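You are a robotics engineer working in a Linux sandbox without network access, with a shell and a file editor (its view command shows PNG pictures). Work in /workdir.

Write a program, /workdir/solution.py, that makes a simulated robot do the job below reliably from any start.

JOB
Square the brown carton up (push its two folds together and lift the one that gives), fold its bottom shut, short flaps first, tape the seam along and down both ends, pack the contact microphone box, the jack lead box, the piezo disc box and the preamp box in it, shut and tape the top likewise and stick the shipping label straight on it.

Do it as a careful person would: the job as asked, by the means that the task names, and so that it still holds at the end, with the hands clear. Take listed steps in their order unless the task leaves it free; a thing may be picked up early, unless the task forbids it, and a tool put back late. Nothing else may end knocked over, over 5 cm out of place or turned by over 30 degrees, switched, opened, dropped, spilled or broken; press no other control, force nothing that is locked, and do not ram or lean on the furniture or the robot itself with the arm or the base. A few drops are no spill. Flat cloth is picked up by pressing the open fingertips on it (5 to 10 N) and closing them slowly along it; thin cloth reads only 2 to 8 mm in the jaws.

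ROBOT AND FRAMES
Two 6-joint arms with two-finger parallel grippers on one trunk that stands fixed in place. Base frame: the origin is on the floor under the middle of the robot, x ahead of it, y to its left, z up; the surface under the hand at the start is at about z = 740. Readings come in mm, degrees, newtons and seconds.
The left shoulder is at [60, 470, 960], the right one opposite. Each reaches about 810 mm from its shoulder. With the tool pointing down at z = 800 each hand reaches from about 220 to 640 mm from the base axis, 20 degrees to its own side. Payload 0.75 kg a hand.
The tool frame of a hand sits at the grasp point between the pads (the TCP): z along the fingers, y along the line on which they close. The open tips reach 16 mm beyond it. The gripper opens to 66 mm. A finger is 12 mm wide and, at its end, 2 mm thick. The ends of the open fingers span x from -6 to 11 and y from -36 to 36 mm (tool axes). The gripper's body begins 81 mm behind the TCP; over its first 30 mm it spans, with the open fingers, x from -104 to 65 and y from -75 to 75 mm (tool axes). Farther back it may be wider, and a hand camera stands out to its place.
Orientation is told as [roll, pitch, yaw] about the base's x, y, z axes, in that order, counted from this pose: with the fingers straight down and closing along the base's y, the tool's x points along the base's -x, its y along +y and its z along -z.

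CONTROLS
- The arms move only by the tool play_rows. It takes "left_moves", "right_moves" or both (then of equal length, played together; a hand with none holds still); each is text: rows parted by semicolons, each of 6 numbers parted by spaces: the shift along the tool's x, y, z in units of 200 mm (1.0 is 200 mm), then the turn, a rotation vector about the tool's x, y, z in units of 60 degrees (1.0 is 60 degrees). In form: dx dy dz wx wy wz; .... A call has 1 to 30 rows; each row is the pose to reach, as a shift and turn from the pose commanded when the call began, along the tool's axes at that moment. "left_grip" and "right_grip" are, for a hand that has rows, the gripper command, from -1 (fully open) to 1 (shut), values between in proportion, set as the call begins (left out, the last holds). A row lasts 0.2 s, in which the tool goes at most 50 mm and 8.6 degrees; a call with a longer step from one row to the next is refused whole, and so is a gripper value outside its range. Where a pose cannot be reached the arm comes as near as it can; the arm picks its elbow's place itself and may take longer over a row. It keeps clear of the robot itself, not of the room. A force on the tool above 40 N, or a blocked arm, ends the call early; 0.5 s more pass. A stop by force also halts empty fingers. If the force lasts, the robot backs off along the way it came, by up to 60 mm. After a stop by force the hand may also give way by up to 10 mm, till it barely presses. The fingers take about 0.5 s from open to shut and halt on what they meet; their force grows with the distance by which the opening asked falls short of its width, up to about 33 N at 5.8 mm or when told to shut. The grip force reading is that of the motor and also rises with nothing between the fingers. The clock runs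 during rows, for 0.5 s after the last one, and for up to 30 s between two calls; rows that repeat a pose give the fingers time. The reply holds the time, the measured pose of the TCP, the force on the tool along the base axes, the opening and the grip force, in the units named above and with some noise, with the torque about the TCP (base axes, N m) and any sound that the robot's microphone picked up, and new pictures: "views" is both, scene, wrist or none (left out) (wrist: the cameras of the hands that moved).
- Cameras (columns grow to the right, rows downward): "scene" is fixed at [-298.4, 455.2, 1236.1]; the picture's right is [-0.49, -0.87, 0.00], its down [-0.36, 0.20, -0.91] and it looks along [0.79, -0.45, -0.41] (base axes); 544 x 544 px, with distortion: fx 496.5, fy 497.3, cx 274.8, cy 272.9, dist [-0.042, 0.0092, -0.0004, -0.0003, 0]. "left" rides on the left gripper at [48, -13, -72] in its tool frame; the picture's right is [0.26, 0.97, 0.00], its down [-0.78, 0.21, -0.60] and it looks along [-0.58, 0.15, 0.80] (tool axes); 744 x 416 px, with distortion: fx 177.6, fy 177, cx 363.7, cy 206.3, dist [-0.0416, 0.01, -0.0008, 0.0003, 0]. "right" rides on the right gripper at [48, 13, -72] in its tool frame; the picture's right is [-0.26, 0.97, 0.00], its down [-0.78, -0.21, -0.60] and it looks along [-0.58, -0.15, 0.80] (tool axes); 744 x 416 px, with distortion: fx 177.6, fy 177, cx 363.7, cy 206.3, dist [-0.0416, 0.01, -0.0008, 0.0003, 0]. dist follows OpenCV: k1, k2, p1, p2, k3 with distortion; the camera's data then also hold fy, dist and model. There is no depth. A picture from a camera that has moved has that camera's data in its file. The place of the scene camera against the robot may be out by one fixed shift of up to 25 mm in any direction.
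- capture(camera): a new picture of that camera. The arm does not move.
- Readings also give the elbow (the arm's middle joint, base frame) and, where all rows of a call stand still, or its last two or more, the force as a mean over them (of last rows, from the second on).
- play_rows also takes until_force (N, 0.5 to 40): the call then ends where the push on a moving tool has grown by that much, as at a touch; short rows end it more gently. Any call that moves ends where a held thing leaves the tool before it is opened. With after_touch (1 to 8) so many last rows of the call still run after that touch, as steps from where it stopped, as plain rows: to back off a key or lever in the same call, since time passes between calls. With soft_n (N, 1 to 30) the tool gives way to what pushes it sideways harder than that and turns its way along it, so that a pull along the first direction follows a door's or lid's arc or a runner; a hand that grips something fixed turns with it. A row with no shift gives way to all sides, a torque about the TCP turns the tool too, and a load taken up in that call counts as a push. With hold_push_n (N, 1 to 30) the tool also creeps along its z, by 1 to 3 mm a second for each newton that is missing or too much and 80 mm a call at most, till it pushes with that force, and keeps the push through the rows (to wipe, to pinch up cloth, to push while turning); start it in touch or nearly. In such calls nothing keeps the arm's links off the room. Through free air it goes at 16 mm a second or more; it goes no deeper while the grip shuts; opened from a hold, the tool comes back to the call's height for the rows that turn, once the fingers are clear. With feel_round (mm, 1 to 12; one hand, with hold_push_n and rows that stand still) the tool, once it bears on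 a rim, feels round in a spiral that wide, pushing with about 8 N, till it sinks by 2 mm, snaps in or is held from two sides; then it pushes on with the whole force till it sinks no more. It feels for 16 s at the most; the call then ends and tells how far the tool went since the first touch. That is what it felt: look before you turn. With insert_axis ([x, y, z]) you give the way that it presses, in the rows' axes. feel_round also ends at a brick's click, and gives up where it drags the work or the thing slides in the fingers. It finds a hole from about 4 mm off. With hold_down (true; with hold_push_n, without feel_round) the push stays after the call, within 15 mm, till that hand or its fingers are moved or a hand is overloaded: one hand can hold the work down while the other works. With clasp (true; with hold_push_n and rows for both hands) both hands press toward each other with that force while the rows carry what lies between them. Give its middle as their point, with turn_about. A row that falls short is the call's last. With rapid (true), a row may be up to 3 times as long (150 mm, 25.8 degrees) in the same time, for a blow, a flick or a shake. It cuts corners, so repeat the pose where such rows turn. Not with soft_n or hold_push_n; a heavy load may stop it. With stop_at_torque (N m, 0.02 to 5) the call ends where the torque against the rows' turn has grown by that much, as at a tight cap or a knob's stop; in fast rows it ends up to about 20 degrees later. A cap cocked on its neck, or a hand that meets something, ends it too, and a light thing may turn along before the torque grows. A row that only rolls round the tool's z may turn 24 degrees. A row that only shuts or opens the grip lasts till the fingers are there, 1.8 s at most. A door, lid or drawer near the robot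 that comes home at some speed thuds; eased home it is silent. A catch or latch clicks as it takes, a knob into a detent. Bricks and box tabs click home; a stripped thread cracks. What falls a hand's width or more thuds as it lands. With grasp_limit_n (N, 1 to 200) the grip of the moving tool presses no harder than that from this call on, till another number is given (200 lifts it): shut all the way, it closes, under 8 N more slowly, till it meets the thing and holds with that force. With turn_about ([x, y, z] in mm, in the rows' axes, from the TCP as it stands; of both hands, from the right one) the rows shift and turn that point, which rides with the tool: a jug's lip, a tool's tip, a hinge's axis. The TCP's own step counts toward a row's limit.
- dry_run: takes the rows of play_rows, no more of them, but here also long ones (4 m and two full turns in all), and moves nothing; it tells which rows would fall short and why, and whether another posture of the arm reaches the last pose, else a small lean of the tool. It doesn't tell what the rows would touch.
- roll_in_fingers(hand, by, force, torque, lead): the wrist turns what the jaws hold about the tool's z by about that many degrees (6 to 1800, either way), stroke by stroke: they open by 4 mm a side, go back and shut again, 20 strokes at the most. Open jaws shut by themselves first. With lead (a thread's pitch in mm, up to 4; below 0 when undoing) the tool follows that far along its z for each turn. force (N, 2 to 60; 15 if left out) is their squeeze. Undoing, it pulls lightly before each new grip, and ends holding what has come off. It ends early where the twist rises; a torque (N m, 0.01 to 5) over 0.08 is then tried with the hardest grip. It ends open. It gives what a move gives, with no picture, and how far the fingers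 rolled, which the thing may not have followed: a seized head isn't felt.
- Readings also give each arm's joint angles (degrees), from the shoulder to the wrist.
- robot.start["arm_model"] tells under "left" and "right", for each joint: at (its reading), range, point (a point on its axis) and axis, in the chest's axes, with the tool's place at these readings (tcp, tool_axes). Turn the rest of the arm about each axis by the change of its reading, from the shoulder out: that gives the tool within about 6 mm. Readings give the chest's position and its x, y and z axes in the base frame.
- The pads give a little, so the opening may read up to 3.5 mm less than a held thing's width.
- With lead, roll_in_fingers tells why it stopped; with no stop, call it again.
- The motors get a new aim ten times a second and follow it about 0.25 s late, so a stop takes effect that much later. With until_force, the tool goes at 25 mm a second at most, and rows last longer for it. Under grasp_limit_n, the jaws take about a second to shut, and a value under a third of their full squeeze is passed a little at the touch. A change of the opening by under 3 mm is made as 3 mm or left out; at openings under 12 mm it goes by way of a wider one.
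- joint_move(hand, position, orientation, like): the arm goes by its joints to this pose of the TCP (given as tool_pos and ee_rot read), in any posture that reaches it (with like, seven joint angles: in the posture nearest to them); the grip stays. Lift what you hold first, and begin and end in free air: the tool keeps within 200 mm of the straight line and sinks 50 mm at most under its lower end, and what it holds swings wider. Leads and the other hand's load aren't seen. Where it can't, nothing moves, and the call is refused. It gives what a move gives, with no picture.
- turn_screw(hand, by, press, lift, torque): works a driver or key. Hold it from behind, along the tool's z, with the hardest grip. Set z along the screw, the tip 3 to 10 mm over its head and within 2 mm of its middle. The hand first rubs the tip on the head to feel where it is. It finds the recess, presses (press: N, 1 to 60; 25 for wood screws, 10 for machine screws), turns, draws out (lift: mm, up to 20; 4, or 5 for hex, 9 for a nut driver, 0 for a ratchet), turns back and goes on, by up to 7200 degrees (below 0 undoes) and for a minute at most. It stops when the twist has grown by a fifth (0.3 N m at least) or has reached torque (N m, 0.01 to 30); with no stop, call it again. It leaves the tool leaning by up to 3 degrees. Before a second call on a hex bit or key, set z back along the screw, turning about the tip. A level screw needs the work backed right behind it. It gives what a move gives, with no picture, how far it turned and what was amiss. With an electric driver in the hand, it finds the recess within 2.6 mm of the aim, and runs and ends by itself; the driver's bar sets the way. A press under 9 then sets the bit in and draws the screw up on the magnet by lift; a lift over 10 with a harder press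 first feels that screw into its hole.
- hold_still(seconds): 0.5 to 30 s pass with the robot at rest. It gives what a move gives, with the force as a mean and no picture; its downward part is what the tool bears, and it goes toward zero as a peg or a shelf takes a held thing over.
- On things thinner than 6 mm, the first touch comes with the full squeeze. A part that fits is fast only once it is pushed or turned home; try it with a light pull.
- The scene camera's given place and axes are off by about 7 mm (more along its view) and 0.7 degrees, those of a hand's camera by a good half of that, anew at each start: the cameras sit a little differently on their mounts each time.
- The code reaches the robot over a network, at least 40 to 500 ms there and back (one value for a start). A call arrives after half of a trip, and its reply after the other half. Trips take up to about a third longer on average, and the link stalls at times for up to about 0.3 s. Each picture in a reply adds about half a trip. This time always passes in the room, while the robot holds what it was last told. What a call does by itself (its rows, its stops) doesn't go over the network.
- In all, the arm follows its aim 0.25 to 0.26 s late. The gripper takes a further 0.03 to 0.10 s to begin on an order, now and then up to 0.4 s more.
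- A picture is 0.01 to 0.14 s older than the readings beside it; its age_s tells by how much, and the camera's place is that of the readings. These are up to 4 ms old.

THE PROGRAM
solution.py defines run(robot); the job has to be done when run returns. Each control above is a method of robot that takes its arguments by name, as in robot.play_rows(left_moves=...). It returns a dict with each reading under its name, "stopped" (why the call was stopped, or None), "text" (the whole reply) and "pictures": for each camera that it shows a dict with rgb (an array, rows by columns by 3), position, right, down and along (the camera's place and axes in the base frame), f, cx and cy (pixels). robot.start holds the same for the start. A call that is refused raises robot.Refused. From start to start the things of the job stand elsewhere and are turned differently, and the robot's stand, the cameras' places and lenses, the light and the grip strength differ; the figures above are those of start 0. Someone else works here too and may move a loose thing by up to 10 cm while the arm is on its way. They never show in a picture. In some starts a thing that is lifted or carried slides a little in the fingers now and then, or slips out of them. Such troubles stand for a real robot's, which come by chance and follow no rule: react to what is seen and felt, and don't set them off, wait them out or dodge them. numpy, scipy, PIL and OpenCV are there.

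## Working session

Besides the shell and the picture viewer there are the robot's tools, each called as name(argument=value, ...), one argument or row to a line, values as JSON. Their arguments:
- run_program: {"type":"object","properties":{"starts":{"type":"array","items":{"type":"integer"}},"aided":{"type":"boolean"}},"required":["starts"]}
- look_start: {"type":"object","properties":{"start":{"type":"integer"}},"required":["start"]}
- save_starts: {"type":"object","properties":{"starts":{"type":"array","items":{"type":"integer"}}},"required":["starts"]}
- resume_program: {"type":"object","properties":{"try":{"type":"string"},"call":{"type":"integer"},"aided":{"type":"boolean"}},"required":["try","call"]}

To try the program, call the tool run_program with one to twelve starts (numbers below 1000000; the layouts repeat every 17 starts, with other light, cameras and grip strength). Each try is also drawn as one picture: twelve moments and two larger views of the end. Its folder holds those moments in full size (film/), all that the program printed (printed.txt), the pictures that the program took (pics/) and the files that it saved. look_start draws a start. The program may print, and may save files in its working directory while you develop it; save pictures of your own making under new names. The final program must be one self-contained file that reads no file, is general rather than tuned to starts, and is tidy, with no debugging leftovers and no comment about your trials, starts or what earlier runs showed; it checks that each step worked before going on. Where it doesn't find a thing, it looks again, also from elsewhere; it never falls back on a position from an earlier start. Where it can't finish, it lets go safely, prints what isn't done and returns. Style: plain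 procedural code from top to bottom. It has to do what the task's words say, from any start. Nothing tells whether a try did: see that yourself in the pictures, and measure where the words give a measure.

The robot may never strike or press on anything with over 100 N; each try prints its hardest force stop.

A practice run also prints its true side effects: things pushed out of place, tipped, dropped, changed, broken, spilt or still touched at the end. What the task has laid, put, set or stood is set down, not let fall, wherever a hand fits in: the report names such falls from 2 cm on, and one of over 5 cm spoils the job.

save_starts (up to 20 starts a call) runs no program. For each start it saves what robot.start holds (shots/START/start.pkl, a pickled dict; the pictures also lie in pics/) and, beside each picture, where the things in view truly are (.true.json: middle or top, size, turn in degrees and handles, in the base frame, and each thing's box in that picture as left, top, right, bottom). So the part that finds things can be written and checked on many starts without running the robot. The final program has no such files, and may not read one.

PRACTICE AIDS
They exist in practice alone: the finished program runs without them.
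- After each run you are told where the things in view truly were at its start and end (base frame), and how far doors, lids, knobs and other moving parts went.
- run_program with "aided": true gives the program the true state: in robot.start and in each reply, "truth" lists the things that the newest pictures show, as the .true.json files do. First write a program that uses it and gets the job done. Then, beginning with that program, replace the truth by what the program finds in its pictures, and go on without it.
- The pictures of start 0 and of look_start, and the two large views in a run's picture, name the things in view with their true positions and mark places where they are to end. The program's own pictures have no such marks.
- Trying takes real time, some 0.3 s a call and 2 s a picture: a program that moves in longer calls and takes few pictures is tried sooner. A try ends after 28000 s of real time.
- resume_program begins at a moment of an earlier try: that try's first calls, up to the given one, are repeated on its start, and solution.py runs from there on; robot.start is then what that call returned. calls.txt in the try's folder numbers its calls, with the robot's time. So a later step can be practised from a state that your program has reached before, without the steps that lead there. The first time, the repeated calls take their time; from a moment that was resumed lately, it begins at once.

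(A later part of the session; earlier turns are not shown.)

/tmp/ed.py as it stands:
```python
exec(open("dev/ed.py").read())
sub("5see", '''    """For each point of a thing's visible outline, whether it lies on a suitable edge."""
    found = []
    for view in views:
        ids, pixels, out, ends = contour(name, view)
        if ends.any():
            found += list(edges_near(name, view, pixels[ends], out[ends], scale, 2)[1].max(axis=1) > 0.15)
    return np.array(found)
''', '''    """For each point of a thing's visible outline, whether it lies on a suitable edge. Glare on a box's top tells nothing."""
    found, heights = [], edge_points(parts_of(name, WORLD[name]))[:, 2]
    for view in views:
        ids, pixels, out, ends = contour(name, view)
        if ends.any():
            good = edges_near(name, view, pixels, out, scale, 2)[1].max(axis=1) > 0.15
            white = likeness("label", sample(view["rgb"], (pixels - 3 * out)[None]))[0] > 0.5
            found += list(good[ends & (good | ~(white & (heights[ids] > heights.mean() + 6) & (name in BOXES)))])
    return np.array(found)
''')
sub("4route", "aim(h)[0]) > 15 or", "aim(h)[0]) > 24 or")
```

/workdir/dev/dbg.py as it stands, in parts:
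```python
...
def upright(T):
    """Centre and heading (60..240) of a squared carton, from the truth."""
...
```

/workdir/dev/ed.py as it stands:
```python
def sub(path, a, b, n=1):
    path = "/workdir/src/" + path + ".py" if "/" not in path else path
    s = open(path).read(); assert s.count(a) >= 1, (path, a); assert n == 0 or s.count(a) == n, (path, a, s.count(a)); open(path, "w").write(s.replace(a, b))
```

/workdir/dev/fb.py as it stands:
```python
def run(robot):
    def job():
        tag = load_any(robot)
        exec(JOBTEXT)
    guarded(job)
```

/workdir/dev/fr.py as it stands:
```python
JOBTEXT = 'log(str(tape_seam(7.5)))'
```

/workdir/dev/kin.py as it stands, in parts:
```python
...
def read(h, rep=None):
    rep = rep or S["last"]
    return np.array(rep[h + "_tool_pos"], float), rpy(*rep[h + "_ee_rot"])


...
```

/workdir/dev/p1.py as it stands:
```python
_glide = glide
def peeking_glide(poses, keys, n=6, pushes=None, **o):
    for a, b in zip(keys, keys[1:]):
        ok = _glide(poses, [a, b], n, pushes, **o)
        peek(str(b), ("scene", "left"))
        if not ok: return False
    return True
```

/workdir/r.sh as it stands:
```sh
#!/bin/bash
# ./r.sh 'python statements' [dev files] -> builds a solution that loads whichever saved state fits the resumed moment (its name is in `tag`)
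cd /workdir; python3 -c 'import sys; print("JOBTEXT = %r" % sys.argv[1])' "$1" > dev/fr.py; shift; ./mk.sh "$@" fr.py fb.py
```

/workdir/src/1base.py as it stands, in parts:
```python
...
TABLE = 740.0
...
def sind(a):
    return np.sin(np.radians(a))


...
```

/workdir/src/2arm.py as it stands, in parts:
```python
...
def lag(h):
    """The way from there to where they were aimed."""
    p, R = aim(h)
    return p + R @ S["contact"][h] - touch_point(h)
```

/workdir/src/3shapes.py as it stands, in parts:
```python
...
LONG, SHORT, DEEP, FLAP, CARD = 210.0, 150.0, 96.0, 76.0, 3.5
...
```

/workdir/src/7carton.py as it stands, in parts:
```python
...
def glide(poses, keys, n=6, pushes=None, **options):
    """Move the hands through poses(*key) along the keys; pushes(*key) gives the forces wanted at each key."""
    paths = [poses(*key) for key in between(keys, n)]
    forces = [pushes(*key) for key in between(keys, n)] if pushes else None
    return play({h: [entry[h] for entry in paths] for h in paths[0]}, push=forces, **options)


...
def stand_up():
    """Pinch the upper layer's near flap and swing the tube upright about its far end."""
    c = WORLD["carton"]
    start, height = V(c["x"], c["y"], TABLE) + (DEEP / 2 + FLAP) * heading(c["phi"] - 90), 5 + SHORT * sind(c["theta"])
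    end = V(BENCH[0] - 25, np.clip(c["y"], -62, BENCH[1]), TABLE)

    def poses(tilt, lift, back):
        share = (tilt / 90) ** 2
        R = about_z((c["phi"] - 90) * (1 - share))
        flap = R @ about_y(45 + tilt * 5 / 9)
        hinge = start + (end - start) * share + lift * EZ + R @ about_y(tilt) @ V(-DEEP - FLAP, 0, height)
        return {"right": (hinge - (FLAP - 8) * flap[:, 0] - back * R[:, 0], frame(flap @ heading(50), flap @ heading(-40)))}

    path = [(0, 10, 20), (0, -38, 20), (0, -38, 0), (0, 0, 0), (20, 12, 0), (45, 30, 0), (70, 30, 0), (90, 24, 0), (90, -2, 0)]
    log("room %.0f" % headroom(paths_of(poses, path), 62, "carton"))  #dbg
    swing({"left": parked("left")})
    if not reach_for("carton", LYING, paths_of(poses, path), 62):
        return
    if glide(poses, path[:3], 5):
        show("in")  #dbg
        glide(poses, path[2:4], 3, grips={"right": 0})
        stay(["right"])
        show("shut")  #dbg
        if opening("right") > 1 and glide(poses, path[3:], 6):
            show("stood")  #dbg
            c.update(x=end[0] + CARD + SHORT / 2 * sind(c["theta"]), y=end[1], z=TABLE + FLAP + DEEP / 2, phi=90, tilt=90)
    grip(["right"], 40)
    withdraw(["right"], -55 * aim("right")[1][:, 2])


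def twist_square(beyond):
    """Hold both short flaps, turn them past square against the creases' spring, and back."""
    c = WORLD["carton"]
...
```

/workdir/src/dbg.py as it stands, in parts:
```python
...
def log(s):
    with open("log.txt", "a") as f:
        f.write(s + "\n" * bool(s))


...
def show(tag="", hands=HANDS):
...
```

```bash
cd /workdir && python3 - <<'E'
exec(open("dev/ed.py").read())
sub("7carton", '''            show("stood")  #dbg
            c.update(x=end[0] + CARD + SHORT / 2 * sind(c["theta"]), y=end[1], z=TABLE + FLAP + DEEP / 2, phi=90, tilt=90)
''', '''            show("stood")  #dbg
            if lag("right")[2] > -15:
                c.update(x=end[0] + CARD + SHORT / 2 * sind(c["theta"]), y=end[1], z=TABLE + FLAP + DEEP / 2, phi=90, tilt=90)
            else:
                glide(poses, path[:2:-1], 6)
                glide(poses, path[3:1:-1], 3, grips={"right": 62})
                show("laid")  #dbg
''')
sub("7carton", '''"""Pinch the upper layer's near flap and swing the tube upright about its far end."""''',
 '''"""Pinch the upper layer's near flap and swing the tube upright. If it does not come down on its flaps, lay it back."""''')
E
./r.sh 'find("carton", LYING); globals().update(glide=peeking_glide); stand_up(); peek("end", ("scene","left")); look_for("carton", UPRIGHT)' p1.py; grep -h "stood" runs/10[78]_*/log.txt
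```

```text
stood t=188.9 | l [340,330,1000] off [0,0,0] F [4,-2,0] w 0.0 | r [420,-24,986] off [2,1,8] F [1,1,9] w 2.2
stood t=160.2 | l [340,331,1000] off [0,1,0] F [4,-2,0] w 0.0 | r [419,-61,984] off [1,1,6] F [2,2,9] w 2.4
stood t=191.2 | l [339,330,998] off [-1,0,-2] F [3,-2,0] w 0.0 | r [418,-37,982] off [0,2,4] F [2,2,6] w 2.3
stood t=176.8 | l [340,330,999] off [0,0,-1] F [4,-2,0] w 0.0 | r [418,-24,981] off [1,1,3] F [1,1,5] w 2.6
stood t=196.0 | l [339,332,1001] off [-1,2,1] F [2,0,-1] w 0.0 | r [419,-25,982] off [1,0,4] F [2,1,6] w 2.6
stood t=186.2 | l [340,331,1000] off [0,1,0] F [4,-3,1] w 0.0 | r [419,-24,985] off [2,1,7] F [1,2,7] w 2.6
stood t=173.8 | l [339,330,1000] off [-1,0,0] F [2,-1,0] w 0.0 | r [419,-36,982] off [1,0,4] F [2,0,8] w 2.5
stood t=173.7 | l [341,331,1000] off [1,1,0] F [3,-2,1] w 0.0 | r [416,-59,981] off [-1,3,3] F [2,2,6] w 2.5
stood t=190.1 | l [340,331,1001] off [0,1,1] F [1,-1,0] w 0.0 | r [419,-41,985] off [1,0,7] F [2,1,4] w 2.7
stood t=203.2 | l [340,330,999] off [0,0,-1] F [3,-1,0] w 0.0 | r [418,-23,983] off [0,2,5] F [2,2,6] w 2.5
stood t=157.7 | l [339,332,1001] off [-1,2,1] F [4,-2,1] w 0.0 | r [421,-26,984] off [3,-1,6] F [2,2,7] w 2.3
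stood t=176.3 | l [341,332,1000] off [1,2,0] F [3,-1,0] w 0.0 | r [415,-17,998] off [-3,8,20] F [0,3,12] w 2.8
stood t=150.4 | l [340,331,1000] off [0,1,0] F [4,-2,0] w 0.0 | r [416,-32,986] off [0,3,8] F [1,0,8] w 2.6
stood t=179.9 | l [339,331,1000] off [-1,1,0] F [3,-2,0] w 0.0 | r [419,-25,984] off [2,0,6] F [1,1,8] w 2.4
stood t=149.8 | l [340,331,1001] off [0,1,1] F [3,-2,0] w 0.0 | r [417,-41,981] off [0,0,3] F [2,1,6] w 2.3
stood t=189.5 | l [339,332,1000] off [-1,2,0] F [3,-2,0] w 0.0 | r [414,-23,981] off [-1,2,3] F [2,2,6] w 2.4
stood t=153.3 | l [340,331,1000] off [0,1,0] F [4,-2,-1] w 0.0 | r [420,-24,987] off [3,1,9] F [2,1,10] w 2.3
stood t=180.7 | l [340,331,1000] off [0,1,0] F [3,-2,0] w 0.0 | r [421,-25,985] off [3,0,7] F [2,1,8] w 2.4
stood t=160.2 | l [340,331,1000] off [0,1,0] F [3,-2,0] w 0.0 | r [419,-23,981] off [0,2,3] F [2,1,6] w 2.6
stood t=185.3 | l [339,331,999] off [-1,1,-1] F [3,-1,-1] w 0.0 | r [416,-24,984] off [0,1,6] F [1,2,6] w 2.5
```

resume_program(
  try="108_start236",
  call=70,
  aided=true,
)

```text
start 236: the program ran to its end; ended at 202 s after 46 calls; force stops 0; side effects: none; picture: runs/113_start236/film.png
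truly, at the start (base frame, mm): brown carton middle [425.0, 85.0, 742.0], turned -90.0 degrees; contact microphone box middle [559.0, 308.0, 767.0], turned -7.0 degrees; brown carton inside top [382.0, 85.0, 818.0], turned -90.0 degrees; jack lead box middle [363.0, 453.0, 762.0], turned -107.0 degrees; piezo disc box middle [308.0, 236.0, 762.0], turned -81.0 degrees; preamp box middle [477.0, 384.0, 766.0], turned -85.0 degrees; shipping label middle [448.0, -426.0, 815.0], turned -98.0 degrees; brown carton back bottom flap middle [338.0, -65.0, 751.0], turned to 0.0 degrees (shut 90.0, open 0.0); brown carton back wall middle [425.0, -65.0, 751.0], turned to 178.0 degrees (shut 90.0, open 0.0); brown carton front bottom flap middle [338.0, 85.0, 742.0], turned to 0.0 degrees (shut 90.0, open 0.0); brown carton left bottom flap middle [342.0, 115.0, 748.0], turned to 0.0 degrees (shut 90.0, open 0.0); brown carton back top flap middle [511.0, -65.0, 751.0], turned to 0.0 degrees (shut 90.0, open 0.0); brown carton left wall middle [425.0, 115.0, 748.0], turned to 2.0 degrees (shut 90.0, open 0.0); order board middle [456.0, 337.0, 744.0], turned -85.0 degrees; brown carton front top flap middle [511.0, 85.0, 742.0], turned to 0.0 degrees (shut 90.0, open 0.0); brown carton left top flap middle [507.0, 115.0, 748.0], turned to 0.0 degrees (shut 90.0, open 0.0)
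truly, at the end (base frame, mm): brown carton middle [359.0, 49.0, 864.0], turned -91.0 degrees; contact microphone box middle [559.0, 308.0, 767.0], turned -7.0 degrees; brown carton inside top [435.0, 47.0, 906.0], turned -91.0 degrees; jack lead box middle [363.0, 453.0, 762.0], turned -107.0 degrees; piezo disc box middle [308.0, 236.0, 762.0], turned -81.0 degrees; preamp box middle [477.0, 384.0, 766.0], turned -85.0 degrees; shipping label middle [448.0, -426.0, 815.0], turned -98.0 degrees; brown carton right bottom flap middle [385.0, -127.0, 946.0], turned to 0.0 degrees (shut 90.0, open 0.0); brown carton front bottom flap middle [359.0, 49.0, 950.0], turned to 0.1 degrees (shut 90.0, open 0.0); brown carton left bottom flap middle [393.0, 85.0, 946.0], turned to -0.0 degrees (shut 90.0, open 0.0); brown carton back bottom flap middle [423.0, -91.0, 950.0], turned to -6.0 degrees (shut 90.0, open 0.0); brown carton right wall middle [385.0, -127.0, 864.0], turned to 23.2 degrees (shut 90.0, open 0.0); brown carton back wall middle [419.0, -90.0, 864.0], turned to 156.8 degrees (shut 90.0, open 0.0); brown carton left wall middle [393.0, 85.0, 864.0], turned to 23.2 degrees (shut 90.0, open 0.0); brown carton right top flap middle [386.0, -126.0, 782.0], turned to 1.4 degrees (shut 90.0, open 0.0); brown carton back top flap middle [419.0, -90.0, 778.0], turned to -0.8 degrees (shut 90.0, open 0.0)
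truly, parts that move: brown carton back bottom flap turns from 90 (shut) to 0 (open) degrees: 0 at the start, -17.5 to 0 on the way, -6 at the end; brown carton back wall turns from 90 (shut) to 0 (open) degrees: 178 at the start, 156.6 to 178 on the way, 156.8 at the end; brown carton front bottom flap turns from 90 (shut) to 0 (open) degrees: 0 at the start, 0 to 0.1 on the way, 0.1 at the end; brown carton left bottom flap turns from 90 (shut) to 0 (open) degrees: 0 at the start, 0 to 0 on the way, -0 at the end; brown carton back top flap turns from 90 (shut) to 0 (open) degrees: 0 at the start, -1.2 to 0 on the way, -0.8 at the end; brown carton left wall turns from 90 (shut) to 0 (open) degrees: 2 at the start, 2 to 23.4 on the way, 23.2 at the end; brown carton front top flap turns from 90 (shut) to 0 (open) degrees: 0 at the start, 0 to 2.3 on the way, 1.4 at the end; brown carton left top flap turns from 90 (shut) to 0 (open) degrees: 0 at the start, -1.8 to 0 on the way, -1.4 at the end
```

```bash
cd /workdir && cat runs/113_start236/log.txt | cut -c1-220
```

```text
loaded 108_start236/state_spread.pkl 0.06
  see#3 carton 0.95 [427,18,0] phi 92 th 21 0/0/0/0 || [423,14,770] yaw -89 tilt 0 phi 91 th 21 b 0/0/?/-0 t 0/0/?/-0
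room 21
  see#5 carton 0.93 [426,22,0] phi 92 th 22 0/0/0/0 || [423,14,770] yaw -89 tilt 0 th 21 b 0/0/0/-0 t 0/0/0/?
(0,-38,20) t=166.8 | l [341,332,1001] off [1,2,1] F [5,-3,1] w 0.0 | r [310,13,809] off [-1,0,1] F [-2,-5,4] w 62.6
     [423,14,770] yaw -89 tilt 0 th 21 b 0/0/0/-0 t 0/0/0/?
(0,-38,0) t=168.9 | l [341,332,1001] off [1,2,1] F [6,-3,0] w 0.0 | r [331,13,805] off [0,-1,-3] F [-4,-5,4] w 62.6
     [424,13,768] yaw -89 tilt 0 th 18 b 0/0/0/-0 t 0/0/0/?
in t=168.9 | l [341,332,1001] off [1,2,1] F [6,-3,0] w 0.0 | r [331,13,805] off [0,-1,-3] F [-4,-5,4] w 62.6
(0,0,0) t=170.6 | l [341,332,1001] off [1,2,1] F [5,-2,0] w 0.0 | r [334,13,848] off [3,-1,2] F [3,7,-4] w 4.0
     [422,28,786] yaw -83 tilt 20 th 2 b -17/-0/0/0 t -1/-2/2/?
shut t=172.3 | l [341,332,1001] off [1,2,1] F [4,-2,1] w 0.0 | r [334,12,847] off [3,-2,1] F [3,6,-6] w 3.7
(20,12,0) t=174.2 | l [341,332,1001] off [1,2,1] F [4,-3,0] w 0.0 | r [364,13,920] off [3,-1,-1] F [1,1,-5] w 2.8
     [428,26,830] yaw -86 tilt 43 phi 94 th 4 b -11/-0/0/0 t -1/-2/2/?
(45,30,0) t=176.5 | l [341,332,1001] off [1,2,1] F [3,-2,0] w 0.0 | r [401,7,995] off [2,-1,-2] F [-4,-3,-2] w 2.5
     [410,14,877] yaw -88 tilt 64 phi 91 th 23 b -6/-0/0/0 t -1/?/1/?
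(70,30,0) t=178.9 | l [341,332,1001] off [1,2,1] F [3,-1,0] w 0.0 | r [425,-8,1017] off [2,-1,-2] F [-7,-5,-2] w 2.5
     [406,0,900] yaw -90 tilt 78 phi 89 th 23 b -6/-0/0/? t -1/-1/1/1
(90,24,0) t=181.3 | l [341,332,1001] off [1,2,1] F [2,-1,-1] w 0.0 | r [426,-26,1003] off [2,-1,-1] F [0,1,1] w 2.5
     [386,-18,891] yaw -92 tilt 89 th 23 b -6/-0/0/? t -1/-1/1/?
(90,-2,0) t=183.6 | l [341,332,1001] off [1,2,1] F [2,-1,0] w 0.0 | r [425,-26,980] off [1,-1,2] F [1,2,4] w 2.5
     [386,-24,868] yaw -91 tilt 88 phi 88 th 23 b -6/-0/0/0 t -1/-1/1/?
stood t=183.6 | l [341,332,1001] off [1,2,1] F [2,-1,0] w 0.0 | r [425,-26,980] off [1,-1,2] F [1,2,4] w 2.5
end t=187.4 | l [341,332,1001] off [1,2,1] F [2,-1,0] w 0.0 | r [430,-67,1016] off [2,1,3] F [10,7,-1] w 39.4
     [389,-20,864] yaw -91 tilt 90 th 23 b -6/-0/0/0 t -1/?/1/?
  see#26 carton 0.88 [395,-17,866] phi 90 th 23 -6/-0/-0/-1 || [389,-21,864] yaw -91 tilt 90 phi 88 th 23 b -6/-0/0/0 t -1/?/?/1
```

View /workdir/runs/113_start236/peek.jpg

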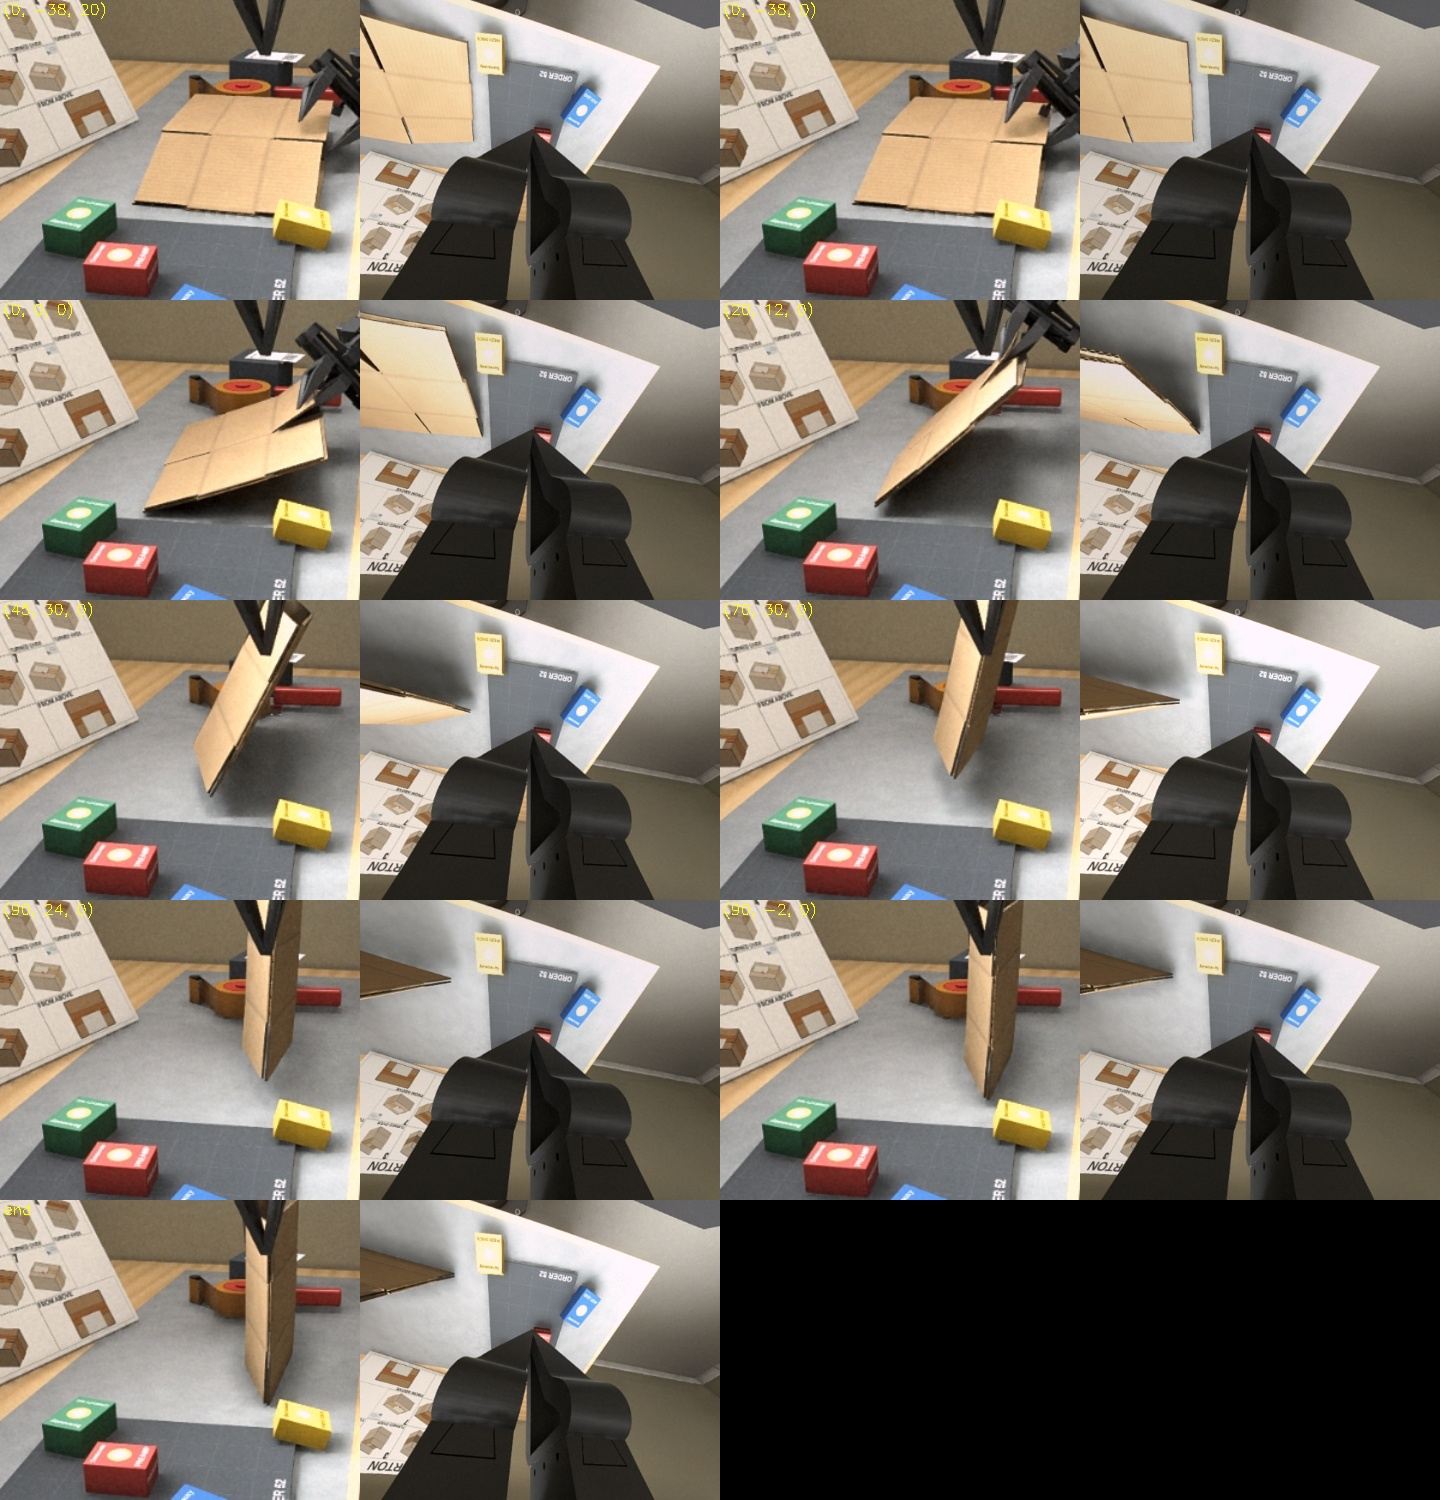

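```bash
cd /workdir && for s in 108_start244 108_start233; do echo $s; awk '/^ +92 /{p=1} p{print} /^ +150 +39/{p=0; n++; if(n>=1) exit}' runs/$s/log.txt | cut -c1-150; done
```

```text
108_start244
    92  14  28 read [83,0,14] F [-3,-7,4] w 21.9 true [77,-1,11] lean 31 tip 1 c [1,6] L[0,2,-2] 
   108  13  40 read [98,-1,12] F [-7,-9,-2] w 21.9 true [91,-3,11] lean 42 tip 1 c [1,7] L[0,2,-2] r
   118  -3  48 read [103,2,7] F [-8,-10,1] w 22.0 true [92,3,11] lean 53 tip 1 c [0,12] L[0,2,-1] 
   120  -3  48 read [103,3,7] F [-9,-11,1] w 22.0 true [93,3,10] lean 53 tip 1 c [0,13] L[0,2,-1] 
   124  -3  48 read [104,3,7] F [-9,-11,0] w 22.0 true [92,4,10] lean 54 tip 1 c [0,14] L[0,2,-1] 
   126  -3  48 read [104,3,7] F [-10,-11,-2] w 22.0 true [92,5,10] lean 54 tip 1 c [0,14] L[0,2,-1] 
   130  -3  48 read [105,4,6] F [-10,-12,-1] w 22.2 true [94,5,11] lean 54 tip 1 c [0,14] L[0,2,-1] 
   132  -3  48 read [109,3,6] F [-11,-12,-1] w 22.2 true [96,3,11] lean 54 tip 1 c [0,14] L[0,2,-1] 
   136  -3  48 read [113,3,6] F [-11,-12,-1] w 22.2 true [102,5,10] lean 54 tip 1 c [0,15] L[0,2,-1] 
   138  -3  48 read [117,4,6] F [-10,-12,0] w 22.2 true [127,1,-12] lean 48 tip 1 c [0,22] L[0,2,-1] 
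   142  -3  48 read [132,0,-11] F [-11,-14,-8] w 21.9 true [127,2,-13] lean 48 tip 0 c [0,22] L[-1,0,1] 
   122  -8  53 read [120,-3,-24] F [17,18,-3] w 22.0 true [119,-2,-30] lean 50 tip 1 c [0,22] L[0,0,1] 
  see#71 carton 0.71 [394,-24,867] phi 148 th 89 90/92/90/92 || [400,-16,862] yaw -37 tilt 91 phi 143 th 92 b 90/90/90/90 t 19/?/?/?
   120 -12  57 read [108,-6,-26] F [-2,-11,-5] w 23.9 true [121,-8,-45] lean 48 tip 1 c [-1,19] L[-1,1,1] 
   120 -22  57 read [102,0,-36] F [17,14,-4] w 24.9 true [120,-17,-60] lean 49 tip 3 c [-2,18] L[0,1,1] 
   120 -32  57 read [101,1,-39] F [19,13,-4] w 24.9 true [122,-15,-65] lean 48 tip 3 c [-2,18] L[0,1,0] 
   120 -41  57 read [100,0,-41] F [16,11,-5] w 24.9 true [121,-16,-67] lean 47 tip 3 c [-2,18] L[0,0,0] 
   120 -50  57 read [101,1,-47] F [7,-2,-7] w 25.1 true [122,-15,-74] lean 46 tip 2 c [-2,18] L[0,0,1] 
   120 -32  57 read [97,4,-31] F [10,4,-12] w 25.8 true [124,-18,-60] lean 44 tip 2 c [-2,18] L[0,0,1] snap
   120 -14  57 read [96,3,-15] F [11,6,-12] w 26.0 true [123,-18,-45] lean 44 tip 3 c [-2,18] L[0,0,1] 
   120 -23  57 read [95,3,-16] F [15,11,-2] w 26.0 true [120,-20,-45] lean 46 tip 4 c [-3,19] L[0,0,1] 
   120 -32  57 read [95,2,-24] F [11,1,0] w 26.0 true [121,-21,-55] lean 45 tip 3 c [-4,18] L[0,0,1] 
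   120 -41  57 read [95,0,-38] F [9,1,0] w 26.0 true [120,-21,-68] lean 46 tip 4 c [-4,18] L[0,0,1] 
   120 -50  57 read [94,-1,-48] F [9,0,1] w 26.0 true [121,-24,-77] lean 46 tip 4 c [-4,18] L[0,0,1] 
   120 -50  46 read [103,-1,-52] F [10,13,-4] w 24.7 true [124,-15,-73] lean 38 tip 2 c [-4,18] L[0,0,0] 
   122 -50  36 read [112,-4,-51] F [10,14,-3] w 24.5 true [136,-18,-69] lean 27 tip 2 c [-4,18] L[0,0,1] 
   150 -40  32 read [148,-4,-45] F [-7,-11,-7] w 24.1 true [172,-16,-59] lean 23 tip 3 c [-4,18] L[0,0,1] 
   150  39  15 read [150,-2,31] F [2,6,-7] w 23.8 true [174,-10,26] lean 8 tip 2 c [-4,18] L[0,0,1] 
108_start233
    92  14  28 read [85,2,5] F [-6,-8,0] w 21.8 true [95,2,12] lean 30 tip 0 c [6,7] L[0,2,-4] r
   108  13  40 read [120,0,-4] F [-10,-12,-9] w 21.8 true [131,1,1] lean 38 tip -1 c [8,7] L[0,2,-4] 
   118  -3  48 read [120,2,-15] F [-12,-14,-8] w 21.8 true [131,0,-11] lean 47 tip -0 c [8,7] L[0,2,-4] 
   122  -8  53 read [115,3,-18] F [-12,-14,-7] w 21.8 true [127,2,-15] lean 52 tip 0 c [8,7] L[-1,1,-4] 
  see#71 carton 0.91 [385,-32,865] phi 143 th 90 90/92/90/92 || [381,-27,864] yaw -37 tilt 90 phi 143 th 91 b 90/93/90/92 t 9/?/?/?
   120 -12  57 read [102,5,-18] F [-5,-9,-4] w 23.2 true [127,4,-28] lean 52 tip -0 c [6,2] L[0,1,-4] 
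   120 -22  57 read [101,11,-24] F [19,18,-3] w 23.2 true [128,10,-35] lean 50 tip -1 c [6,2] L[0,1,-3] 
   120 -32  57 read [101,12,-27] F [2,0,-8] w 23.2 true [126,11,-36] lean 50 tip -1 c [6,3] L[0,1,-3] 
   120 -41  57 read [98,7,-39] F [19,17,-4] w 23.5 true [126,5,-51] lean 49 tip -1 c [6,3] L[-1,1,-3] r
   120 -50  57 read [98,4,-48] F [13,10,-2] w 23.5 true [126,0,-60] lean 50 tip 0 c [6,4] L[-1,1,-4] 
   120 -32  57 read [98,5,-31] F [-5,-10,-8] w 23.5 true [126,3,-46] lean 49 tip -1 c [6,4] L[-1,1,-4] 
   120 -14  57 read [98,6,-11] F [-9,-15,-7] w 23.5 true [125,4,-23] lean 50 tip -0 c [6,4] L[0,1,-4] r
   120 -23  57 read [98,2,-25] F [18,17,-4] w 23.5 true [125,-1,-38] lean 51 tip 1 c [6,4] L[0,1,-4] 
   120 -32  57 read [98,1,-30] F [19,14,-4] w 23.5 true [127,-3,-45] lean 50 tip 1 c [6,4] L[0,1,-4] r
   120 -41  57 read [98,0,-40] F [16,13,-4] w 23.5 true [126,-2,-54] lean 50 tip 0 c [6,4] L[0,1,-4] 
   120 -50  57 read [98,3,-44] F [11,4,-2] w 23.5 true [126,1,-57] lean 50 tip -0 c [6,4] L[0,1,-4] 
   120 -50  46 read [116,-9,-63] F [11,14,-6] w 23.5 true [146,-14,-73] lean 38 tip 1 c [6,5] L[-1,1,-3] 
   122 -50  36 read [115,-19,-70] F [11,13,-4] w 23.5 true [147,-22,-75] lean 30 tip 2 c [6,5] L[-1,1,-3] 
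   150 -40  32 read [154,-19,-61] F [-8,-11,-7] w 23.5 true [185,-24,-62] lean 26 tip 3 c [6,5] L[-1,1,-3] 
   150  39  15 read [146,-16,11] F [0,3,-7] w 23.4 true [177,-15,16] lean 10 tip 3 c [6,5] L[-1,1,-3] 
```

```bash
cd /workdir && cat dev/far.py; python3 dev/far.py 108 | cut -c1-200 | head -60
```

```text
import sys,re,glob
pat=re.compile(r"^\s+(-?\d+)\s+(-?\d+)\s+(-?\d+) read \[(-?\d+),(-?\d+),(-?\d+)\] F \[.*?\] w ([\d.]+)(?: true \[(-?\d+),(-?\d+),(-?\d+)\] lean (-?\d+) tip (-?\d+))?(?: c \[(-?\d+),(-?\d+)\])? L\[.*?\]\s*(.*)")
for run in sys.argv[1:]:
  for d in sorted(glob.glob("runs/%s*"%run)):
    try: L=open(d+"/log.txt").read().split("== gun")[1:]
    except FileNotFoundError: continue
    for blk in L:
        rows=[pat.match(l) for l in blk.split("== taped")[0].splitlines()]
        rows=[m for m in rows if m]
        if not rows: continue
        rest=float(rows[0][7]); out=""
        for m in rows:
            key=(int(m[1]),int(m[3]))
            if key in((92,28),(122,53)) or key==(120,57):
                lat="%d"%(int(m[9])-int(m[14] or 0)) if m[9] else "?"
                out+=" %s/%.1f%s"%(lat,float(m[7])-rest,"".join("S" if x.startswith("s") else "r" for x in re.findall("snap|r",m[15])))
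                if key==(122,53): out+=" |"
        cant=re.findall(r"cant (\d+)",blk.split("== taped")[0])
        f=re.search("FAILED (.*)",blk.split("== taped")[0])
        print(d[5:].replace("start",""),"c"+cant[-1],out,"F:"+f[1][13:30] if f else "")
108_233 c0  -5/0.0r -5/0.0 | 2/1.4 8/1.4 8/1.4 2/1.7r -4/1.7 -1/1.7 0/1.7r -5/1.7 -7/1.7r -6/1.7 -3/1.7 
108_233 c0  -153/0.0r 4/0.0 | 4/1.3 7/1.4 9/1.4 6/1.7Sr -3/2.3r 
108_233 c0  -153/0.0 -1/0.2 | -3/1.9r 4/1.9r 2/1.9 3/1.9Sr 1/1.9r 
108_234 c0  -1/0.0r 3/0.0 | 3/1.2 7/1.3rr 8/1.3 2/1.4 2/1.4 
108_234 c0  -2/0.0 0/0.0 | 4/1.3 7/1.4r 8/1.5Sr 8/1.5 3/1.6 
108_235 c0  -1/0.0r 2/0.0 | 0/0.8r -7/1.1 -10/1.1r -11/1.1 -10/1.1 
108_235 c0  1/0.0r -3/0.0 | -4/0.6r -6/1.1 -7/1.1r -7/1.1Sr -4/1.1 
108_237 c0  -1/0.0r -1/0.0 | -6/0.8r -8/1.3 -9/1.5r -10/1.5 -9/1.5 
108_237 c0  -5/0.0r -10/0.0 | -19/1.3r -24/1.6 -27/1.8 -31/1.8 -31/2.3 -30/2.6S -30/3.2 -33/3.4 -34/3.4 -35/3.4 -38/3.4 
108_237 c0  -6/0.1r -9/0.1 | -18/1.4r -21/1.7 -26/1.9 -27/2.0 -29/2.4 -28/3.0S -27/3.2 -28/3.3 -33/3.3 -36/3.5 -35/3.5 
108_237 c0  -6/0.1r -6/0.1 | -17/1.7r -22/1.9 -26/2.0 -26/2.0 -28/2.4 -28/3.0S -30/3.3 -30/3.5 -32/3.5 -33/3.5 -34/3.6 
108_237 c0  -4/0.0 -6/0.0 | -25/2.4rS -25/2.7 -24/2.7 -27/2.7 -26/2.7 -27/3.5 -27/4.0 -27/4.0 -30/4.0 -33/4.0 -32/4.0 
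108_237 c0  -5/0.2r -5/0.0 | -20/1.9r -22/2.3 -23/2.3 -24/2.3 -25/2.4 -24/3.1S -27/3.7 -27/3.7 -31/3.7 -33/3.9 -33/3.9 
108_238 c0  1/0.0r -1/0.0 | 1/1.0r -8/1.7r -10/1.7 -10/1.7 -10/1.7 
108_238 c0  -4/0.0r -5/0.0 | -11/1.0r -15/1.3r -14/1.5 -13/1.5 -12/1.5 
108_239 c2  -7/0.0r -9/0.0 | -10/0.6r -10/1.1 -13/1.1 -18/1.1 -18/1.1 -17/1.1 -14/1.1 -17/1.1 -20/1.1 -20/1.1 -18/1.1 
108_239 c2  -6/0.0Srr -5/0.0 | 1/0.6r 5/0.6 4/0.6 -1/0.6r -1/0.6 
108_239 c2  -15/0.0S -12/0.0 | -11/0.4r -10/0.6 -11/0.6 -15/0.6 -22/1.1 -20/1.1 -23/1.6 -26/1.8 -31/1.8 -32/1.8 -33/1.8 F:is held up
108_239 c2  12/0.0 F: cannot reach [ 2
108_239 c2  -7/0.0Srr -5/0.0 | -3/0.6r 7/0.9r -7/1.1r -3/1.1 5/1.1 
108_239 c0  3/0.0r 3/0.0 | 6/0.6r 7/0.9r 6/0.9 7/0.9Sr 5/0.9r 
108_240 c0  3/0.2r 1/0.2 | -5/0.9r -9/1.3r -8/1.5 -8/1.5 -7/1.5 
108_240 c0  1/0.2 -5/0.2r | -8/1.3r -8/1.5r -6/1.5Sr -6/1.5r -4/1.5 
108_241 c0  -5/0.0r -5/0.0 | -8/1.0r -8/1.3 -7/1.3r -11/1.3 -9/1.3 
108_241 c0  -6/0.0r -7/0.0 | -12/1.3r -16/1.6 -20/2.0 -20/2.0 -24/2.6 -28/3.3 -27/3.6S -29/3.9 -33/3.9 -31/3.9 -31/3.9 
108_241 c0  -7/0.0r -6/0.0 | -9/1.3r -6/1.3r -12/1.6Sr -10/1.6 -8/1.6r 
108_242 c0  -10/0.0r -9/0.0 | -10/1.0r -17/1.2 -22/1.7r -24/1.7 -28/1.7 
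108_242 c0  2/0.0r 1/0.0 | 1/0.8r 1/1.0 -4/1.0r -3/1.2Sr -2/1.2 
108_243 c0  -7/0.0r -6/0.0 | -10/1.3r -14/1.6r -12/1.6 -16/1.6 -16/1.6 
108_243 c0  -2/0.0rr -2/0.0 | 1/1.3r 3/1.3 7/1.3 6/1.3 1/1.3Sr 
108_244 c0  -7/0.0 -24/0.1 | -27/2.0 -35/3.0 -33/3.0 -34/3.0 -33/3.2 -36/3.9S -36/4.1 -39/4.1 -39/4.1 -39/4.1 -42/4.1 
108_244 c0  -11/0.0Sr -8/0.0 | -14/1.5r -20/1.9 -22/1.9 -24/2.0 -26/2.4S -26/3.4 -30/3.7 -30/3.9 -31/3.9 -30/3.9 -33/3.9 
108_244 c0  -9/0.0 -13/0.0 | -20/1.9r -23/2.0 -25/2.2 -25/2.2 -25/2.4S -27/3.6 -30/4.1 -30/4.1 -32/4.1 -32/4.1 -32/4.1 
108_244 c0  -14/0.0S -11/0.0 | -20/1.5r -23/1.7 -26/1.7 -24/1.7 -28/2.0 -27/2.6S -33/3.4 F:is held up
108_244 c0  -10/0.0r -6/0.0 | -10/1.1r -12/1.3r -16/1.5 -19/1.5 -19/1.7 
108_244 c0  F:is held up
108_244 c0  1/0.0 0/0.0 | -3/1.5r -3/1.7r -6/1.9Sr -4/1.9 -4/1.9r 
```

```bash
cd /workdir && cat > dev/far3.py <<'E'
import sys,re,glob
pat=re.compile(r"^\s+(-?\d+)\s+(-?\d+)\s+(-?\d+) read \[(-?\d+),(-?\d+),(-?\d+)\] F \[.*?\] w ([\d.]+)(?: true \[(-?\d+),(-?\d+),(-?\d+)\] lean (-?\d+) tip (-?\d+))?(?: c \[(-?\d+),(-?\d+)\])? L\[.*?\]\s*(.*)")
for run in sys.argv[1:]:
  for d in sorted(glob.glob("runs/%s*"%run)):
    try: L=open(d+"/log.txt").read().split("== gun")[1:]
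    except FileNotFoundError: continue
    for blk in L:
        rows=[m for m in (pat.match(l) for l in blk.split("== taped")[0].splitlines()) if m]
        out=""
        for m in rows:
            if int(m[3]) in (28,40,48,53) and int(m[1])>80:
                out+=" %s:%s,%s(%s,%s)%s"%(m[1],m[4],m[6],m[8],m[10],"S"*("snap" in m[15]))
        if out: print(d[9:].replace("start",""),out[:170])
E
python3 dev/far3.py 107 108
```

```text
212  92:86,13(85,12) 108:124,1(124,0) 118:122,-10(122,-10) 122:118,-14(119,-16)
212  92:86,14(87,12) 108:117,4(117,3) 118:117,-7(117,-8) 122:115,-12(115,-12)
215  92:87,10(86,11) 108:119,1(120,3) 118:119,-8(119,-7) 122:118,-15(119,-13)
215  92:86,11(89,11) 108:120,0(119,2) 118:119,-10(119,-8) 122:115,-14(115,-13)
216  92:90,8(91,10) 108:116,2(116,5) 118:120,-8(120,-4) 122:119,-12(122,-10)
216  92:89,10(88,13) 108:118,2(118,6) 118:121,-7(121,-5) 122:119,-12(122,-11)
217  92:78,12(79,11) 108:114,8(121,1) 118:119,-13(123,-15) 122:120,-18(123,-20)
217  92:86,11(92,12) 108:121,-1(125,0) 118:123,-11(130,-10) 122:116,-15(122,-13)
217  92:81,9(88,14) 108:121,-4(130,-1) 118:122,-16(133,-14) 122:113,-19(124,-18)
218  92:86,12(88,12) 108:121,0(122,1) 118:121,-10(123,-10) 122:116,-15(120,-16)
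218  92:84,11(86,13) 108:118,2(121,4) 118:117,-9(122,-7) 122:112,-14(118,-14)
218  92:87,13(92,13) 108:118,4(122,5) 118:121,-6(124,-5) 122:114,-10(117,-11)
219  92:84,11(85,12) 108:121,-1(123,0) 118:121,-13(123,-13) 122:117,-16(118,-15)
219  92:86,12(87,13) 108:120,-2(121,0) 118:119,-12(119,-10) 122:116,-17(117,-17)
220  92:85,12(88,10) 108:119,0(122,-1) 118:120,-10(123,-11) 122:116,-15(120,-17)
220  92:84,12(85,12) 108:120,1(123,-2) 118:121,-13(123,-14) 122:120,-19(124,-22)
232  92:89,8(93,11) 108:115,2(116,4) 118:120,-10(122,-7) 122:120,-17(122,-14)
232  92:84,11(87,13) 108:118,-1(121,3) 118:119,-11(124,-8) 122:118,-17(123,-15)
233  92:85,5(95,12) 108:120,-4(131,1) 118:120,-15(131,-11) 122:115,-18(127,-15)
233  92:88,6(98,14) 108:118,0(130,6) 118:118,-12(130,-7) 122:113,-15(126,-11)
233  92:88,13(90,13) 108:102,12(106,13) 118:107,9(108,14) 120:107,10(107,14) 124:122,-7(126,-8) 122:120,-16(127,-16)
234  92:84,10(87,12) 108:120,0(125,0) 118:119,-10(124,-8) 122:115,-15(119,-14)
234  92:84,12(84,13) 108:119,-1(122,-1) 118:119,-11(123,-11) 122:116,-17(120,-17)
235  92:86,11(92,11) 108:121,0(124,-3) 118:120,-12(124,-15) 122:118,-17(120,-18)
235  92:84,13(91,13) 108:118,1(124,2) 118:117,-9(124,-10) 122:114,-15(120,-16)
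237  92:84,11(89,10) 108:121,1(126,1) 118:123,-11(128,-12) 122:119,-16(123,-15)
237  92:80,13(84,12) 108:121,0(124,0) 118:119,-11(124,-12) 122:117,-18(122,-19)
237  92:80,12(84,12) 108:122,-1(125,-2) 118:119,-13(123,-14) 122:119,-19(123,-19)
237  92:83,12(86,11) 108:121,-2(124,-1) 118:121,-13(125,-14) 122:118,-19(122,-20)
237  92:78,13(81,12) 108:100,12(102,12) 118:104,11(106,12) 120:105,10(105,12) 124:106,10(106,11) 126:106,9(105,13) 130:107,8(105,12) 132:128,-11(134,-14) 122:118,-18(122,-21)
237  92:76,12(76,13) 108:118,2(123,0) 118:119,-13(122,-15) 122:118,-19(122,-21)
238  92:85,10(80,12) 108:121,-2(118,0) 118:119,-14(116,-12) 122:118,-18(116,-17)
238  92:79,11(77,13) 108:120,-3(116,0) 118:117,-14(118,-13) 122:117,-19(119,-19)
239  92:87,9(86,11) 108:118,-1(116,3) 118:120,-11(121,-10) 122:119,-16(122,-15)
239  92:85,6(85,9)S 108:118,2(118,5) 118:119,-9(120,-7) 122:117,-14(119,-12)
239  92:81,5(82,9)S 108:120,-4(121,0) 118:120,-14(121,-10) 122:116,-17(119,-14)
239  92:94,14(93,16) 108:109,27(107,28) 118:111,18(110,19) 120:113,18(113,18) 124:115,18(113,19) 126:115,18(114,19)
239  92:86,6(84,10)S 108:120,1(119,5) 118:121,-8(121,-4) 122:118,-12(119,-10)
239  92:85,10(81,13) 108:119,1(116,3) 118:120,-11(118,-9) 122:118,-15(120,-14)
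240  92:83,12(84,12) 108:122,-2(121,0) 118:120,-14(121,-13) 122:117,-20(119,-18)
240  92:75,11(74,13) 108:104,10(104,13) 118:107,9(106,13) 120:108,9(108,12) 124:121,-13(125,-13) 122:117,-22(121,-21)
241  92:89,9(89,11) 108:120,2(124,2) 118:120,-9(124,-9) 122:120,-13(123,-14)
241  92:87,10(87,12) 108:119,4(120,5) 118:124,-13(125,-11) 122:124,-17(124,-15)
241  92:82,10(86,11) 108:119,2(120,3) 118:122,-13(125,-13) 122:121,-19(124,-19)
242  92:83,13(81,10) 108:123,2(120,-1) 118:124,-10(120,-12) 122:122,-15(120,-18)
242  92:87,12(84,12) 108:119,1(117,2) 118:117,-10(114,-7) 122:113,-13(112,-13)
243  92:84,11(87,11) 108:121,-1(123,-1) 118:120,-12(122,-11) 122:116,-18(120,-18)
243  92:87,11(90,13) 108:118,1(121,4) 118:118,-10(120,-8) 122:116,-16(121,-15)
244  92:83,14(77,11) 108:98,12(91,11) 118:103,7(92,11) 120:103,7(93,10) 124:104,7(92,10) 126:104,7(92,10) 130:105,6(94,11) 132:109,6(96,11) 136:113,6(102,10) 138:117,6(127,-1
244  92:85,7(83,10)S 108:119,-2(118,0) 118:118,-13(119,-10) 122:118,-19(120,-18)
244  92:78,6(77,9) 108:121,-4(120,-2) 118:119,-16(118,-13) 122:118,-20(117,-18)
244  92:84,3(88,9)S 108:117,-7(121,0) 118:119,-17(123,-12) 122:111,-21(118,-18)
244  92:85,4(90,9) 108:120,-2(124,2) 118:119,-12(125,-8) 122:111,-15(117,-12)
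244  92:85,11(83,12) 108:120,2(117,3) 118:122,-10(120,-10) 122:122,-16(120,-16)
```

```bash
cd /workdir && cat dev/tails2.py
```

```text
exec(open("dev/rep.py").read())
log = lambda s: None
def report(*a): pass
def keep_shot(*a): pass
def one(d):
    run=d[5:]; out=[]
    T=open(d+"/log.txt").read()
    ns=[int(n) for n in re.findall(r"see#(\d+) carton.*\n  tails",T)]
    if not ns: return []
    shots=load_run(run); S["blind"]=[]
    for n in ns:
        set_world(shots[n-1]); views=[view_of(s) for s in shots[n-3:n]]
        locate("carton",views,SHUT)
        top,u,v=carton_top(); line="%s %3d"%(run[4:],n)
        for view,end in zip(views,(1,-1)):
            across, down = np.meshgrid(np.arange(-44, 45, 2), np.arange(6, 78, 1))
            wall = top + end * (LONG / 2 + CARD) * u + across[..., None] * v - down[..., None] * EZ
            shades = np.log(sample(view["rgb"], project(view, wall)) + 1)
            tint = shades - shades[..., 1:2]
            line+=" |"
            for b in range(0,72,8):
                t,a=tint[b:b+8],across[b:b+8]
                line+=" %3.0f"%(100*norm(np.median(t[np.abs(a)<16],axis=0)-np.median(t[np.abs(a)>30],axis=0)))
        out.append(line)
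    return out
from multiprocessing import Pool
with Pool(4) as p:
    for o in p.map(one, sorted(d for r in sys.argv[1:] for d in glob.glob("runs/%s_*"%r))): print("\n".join(o))
```

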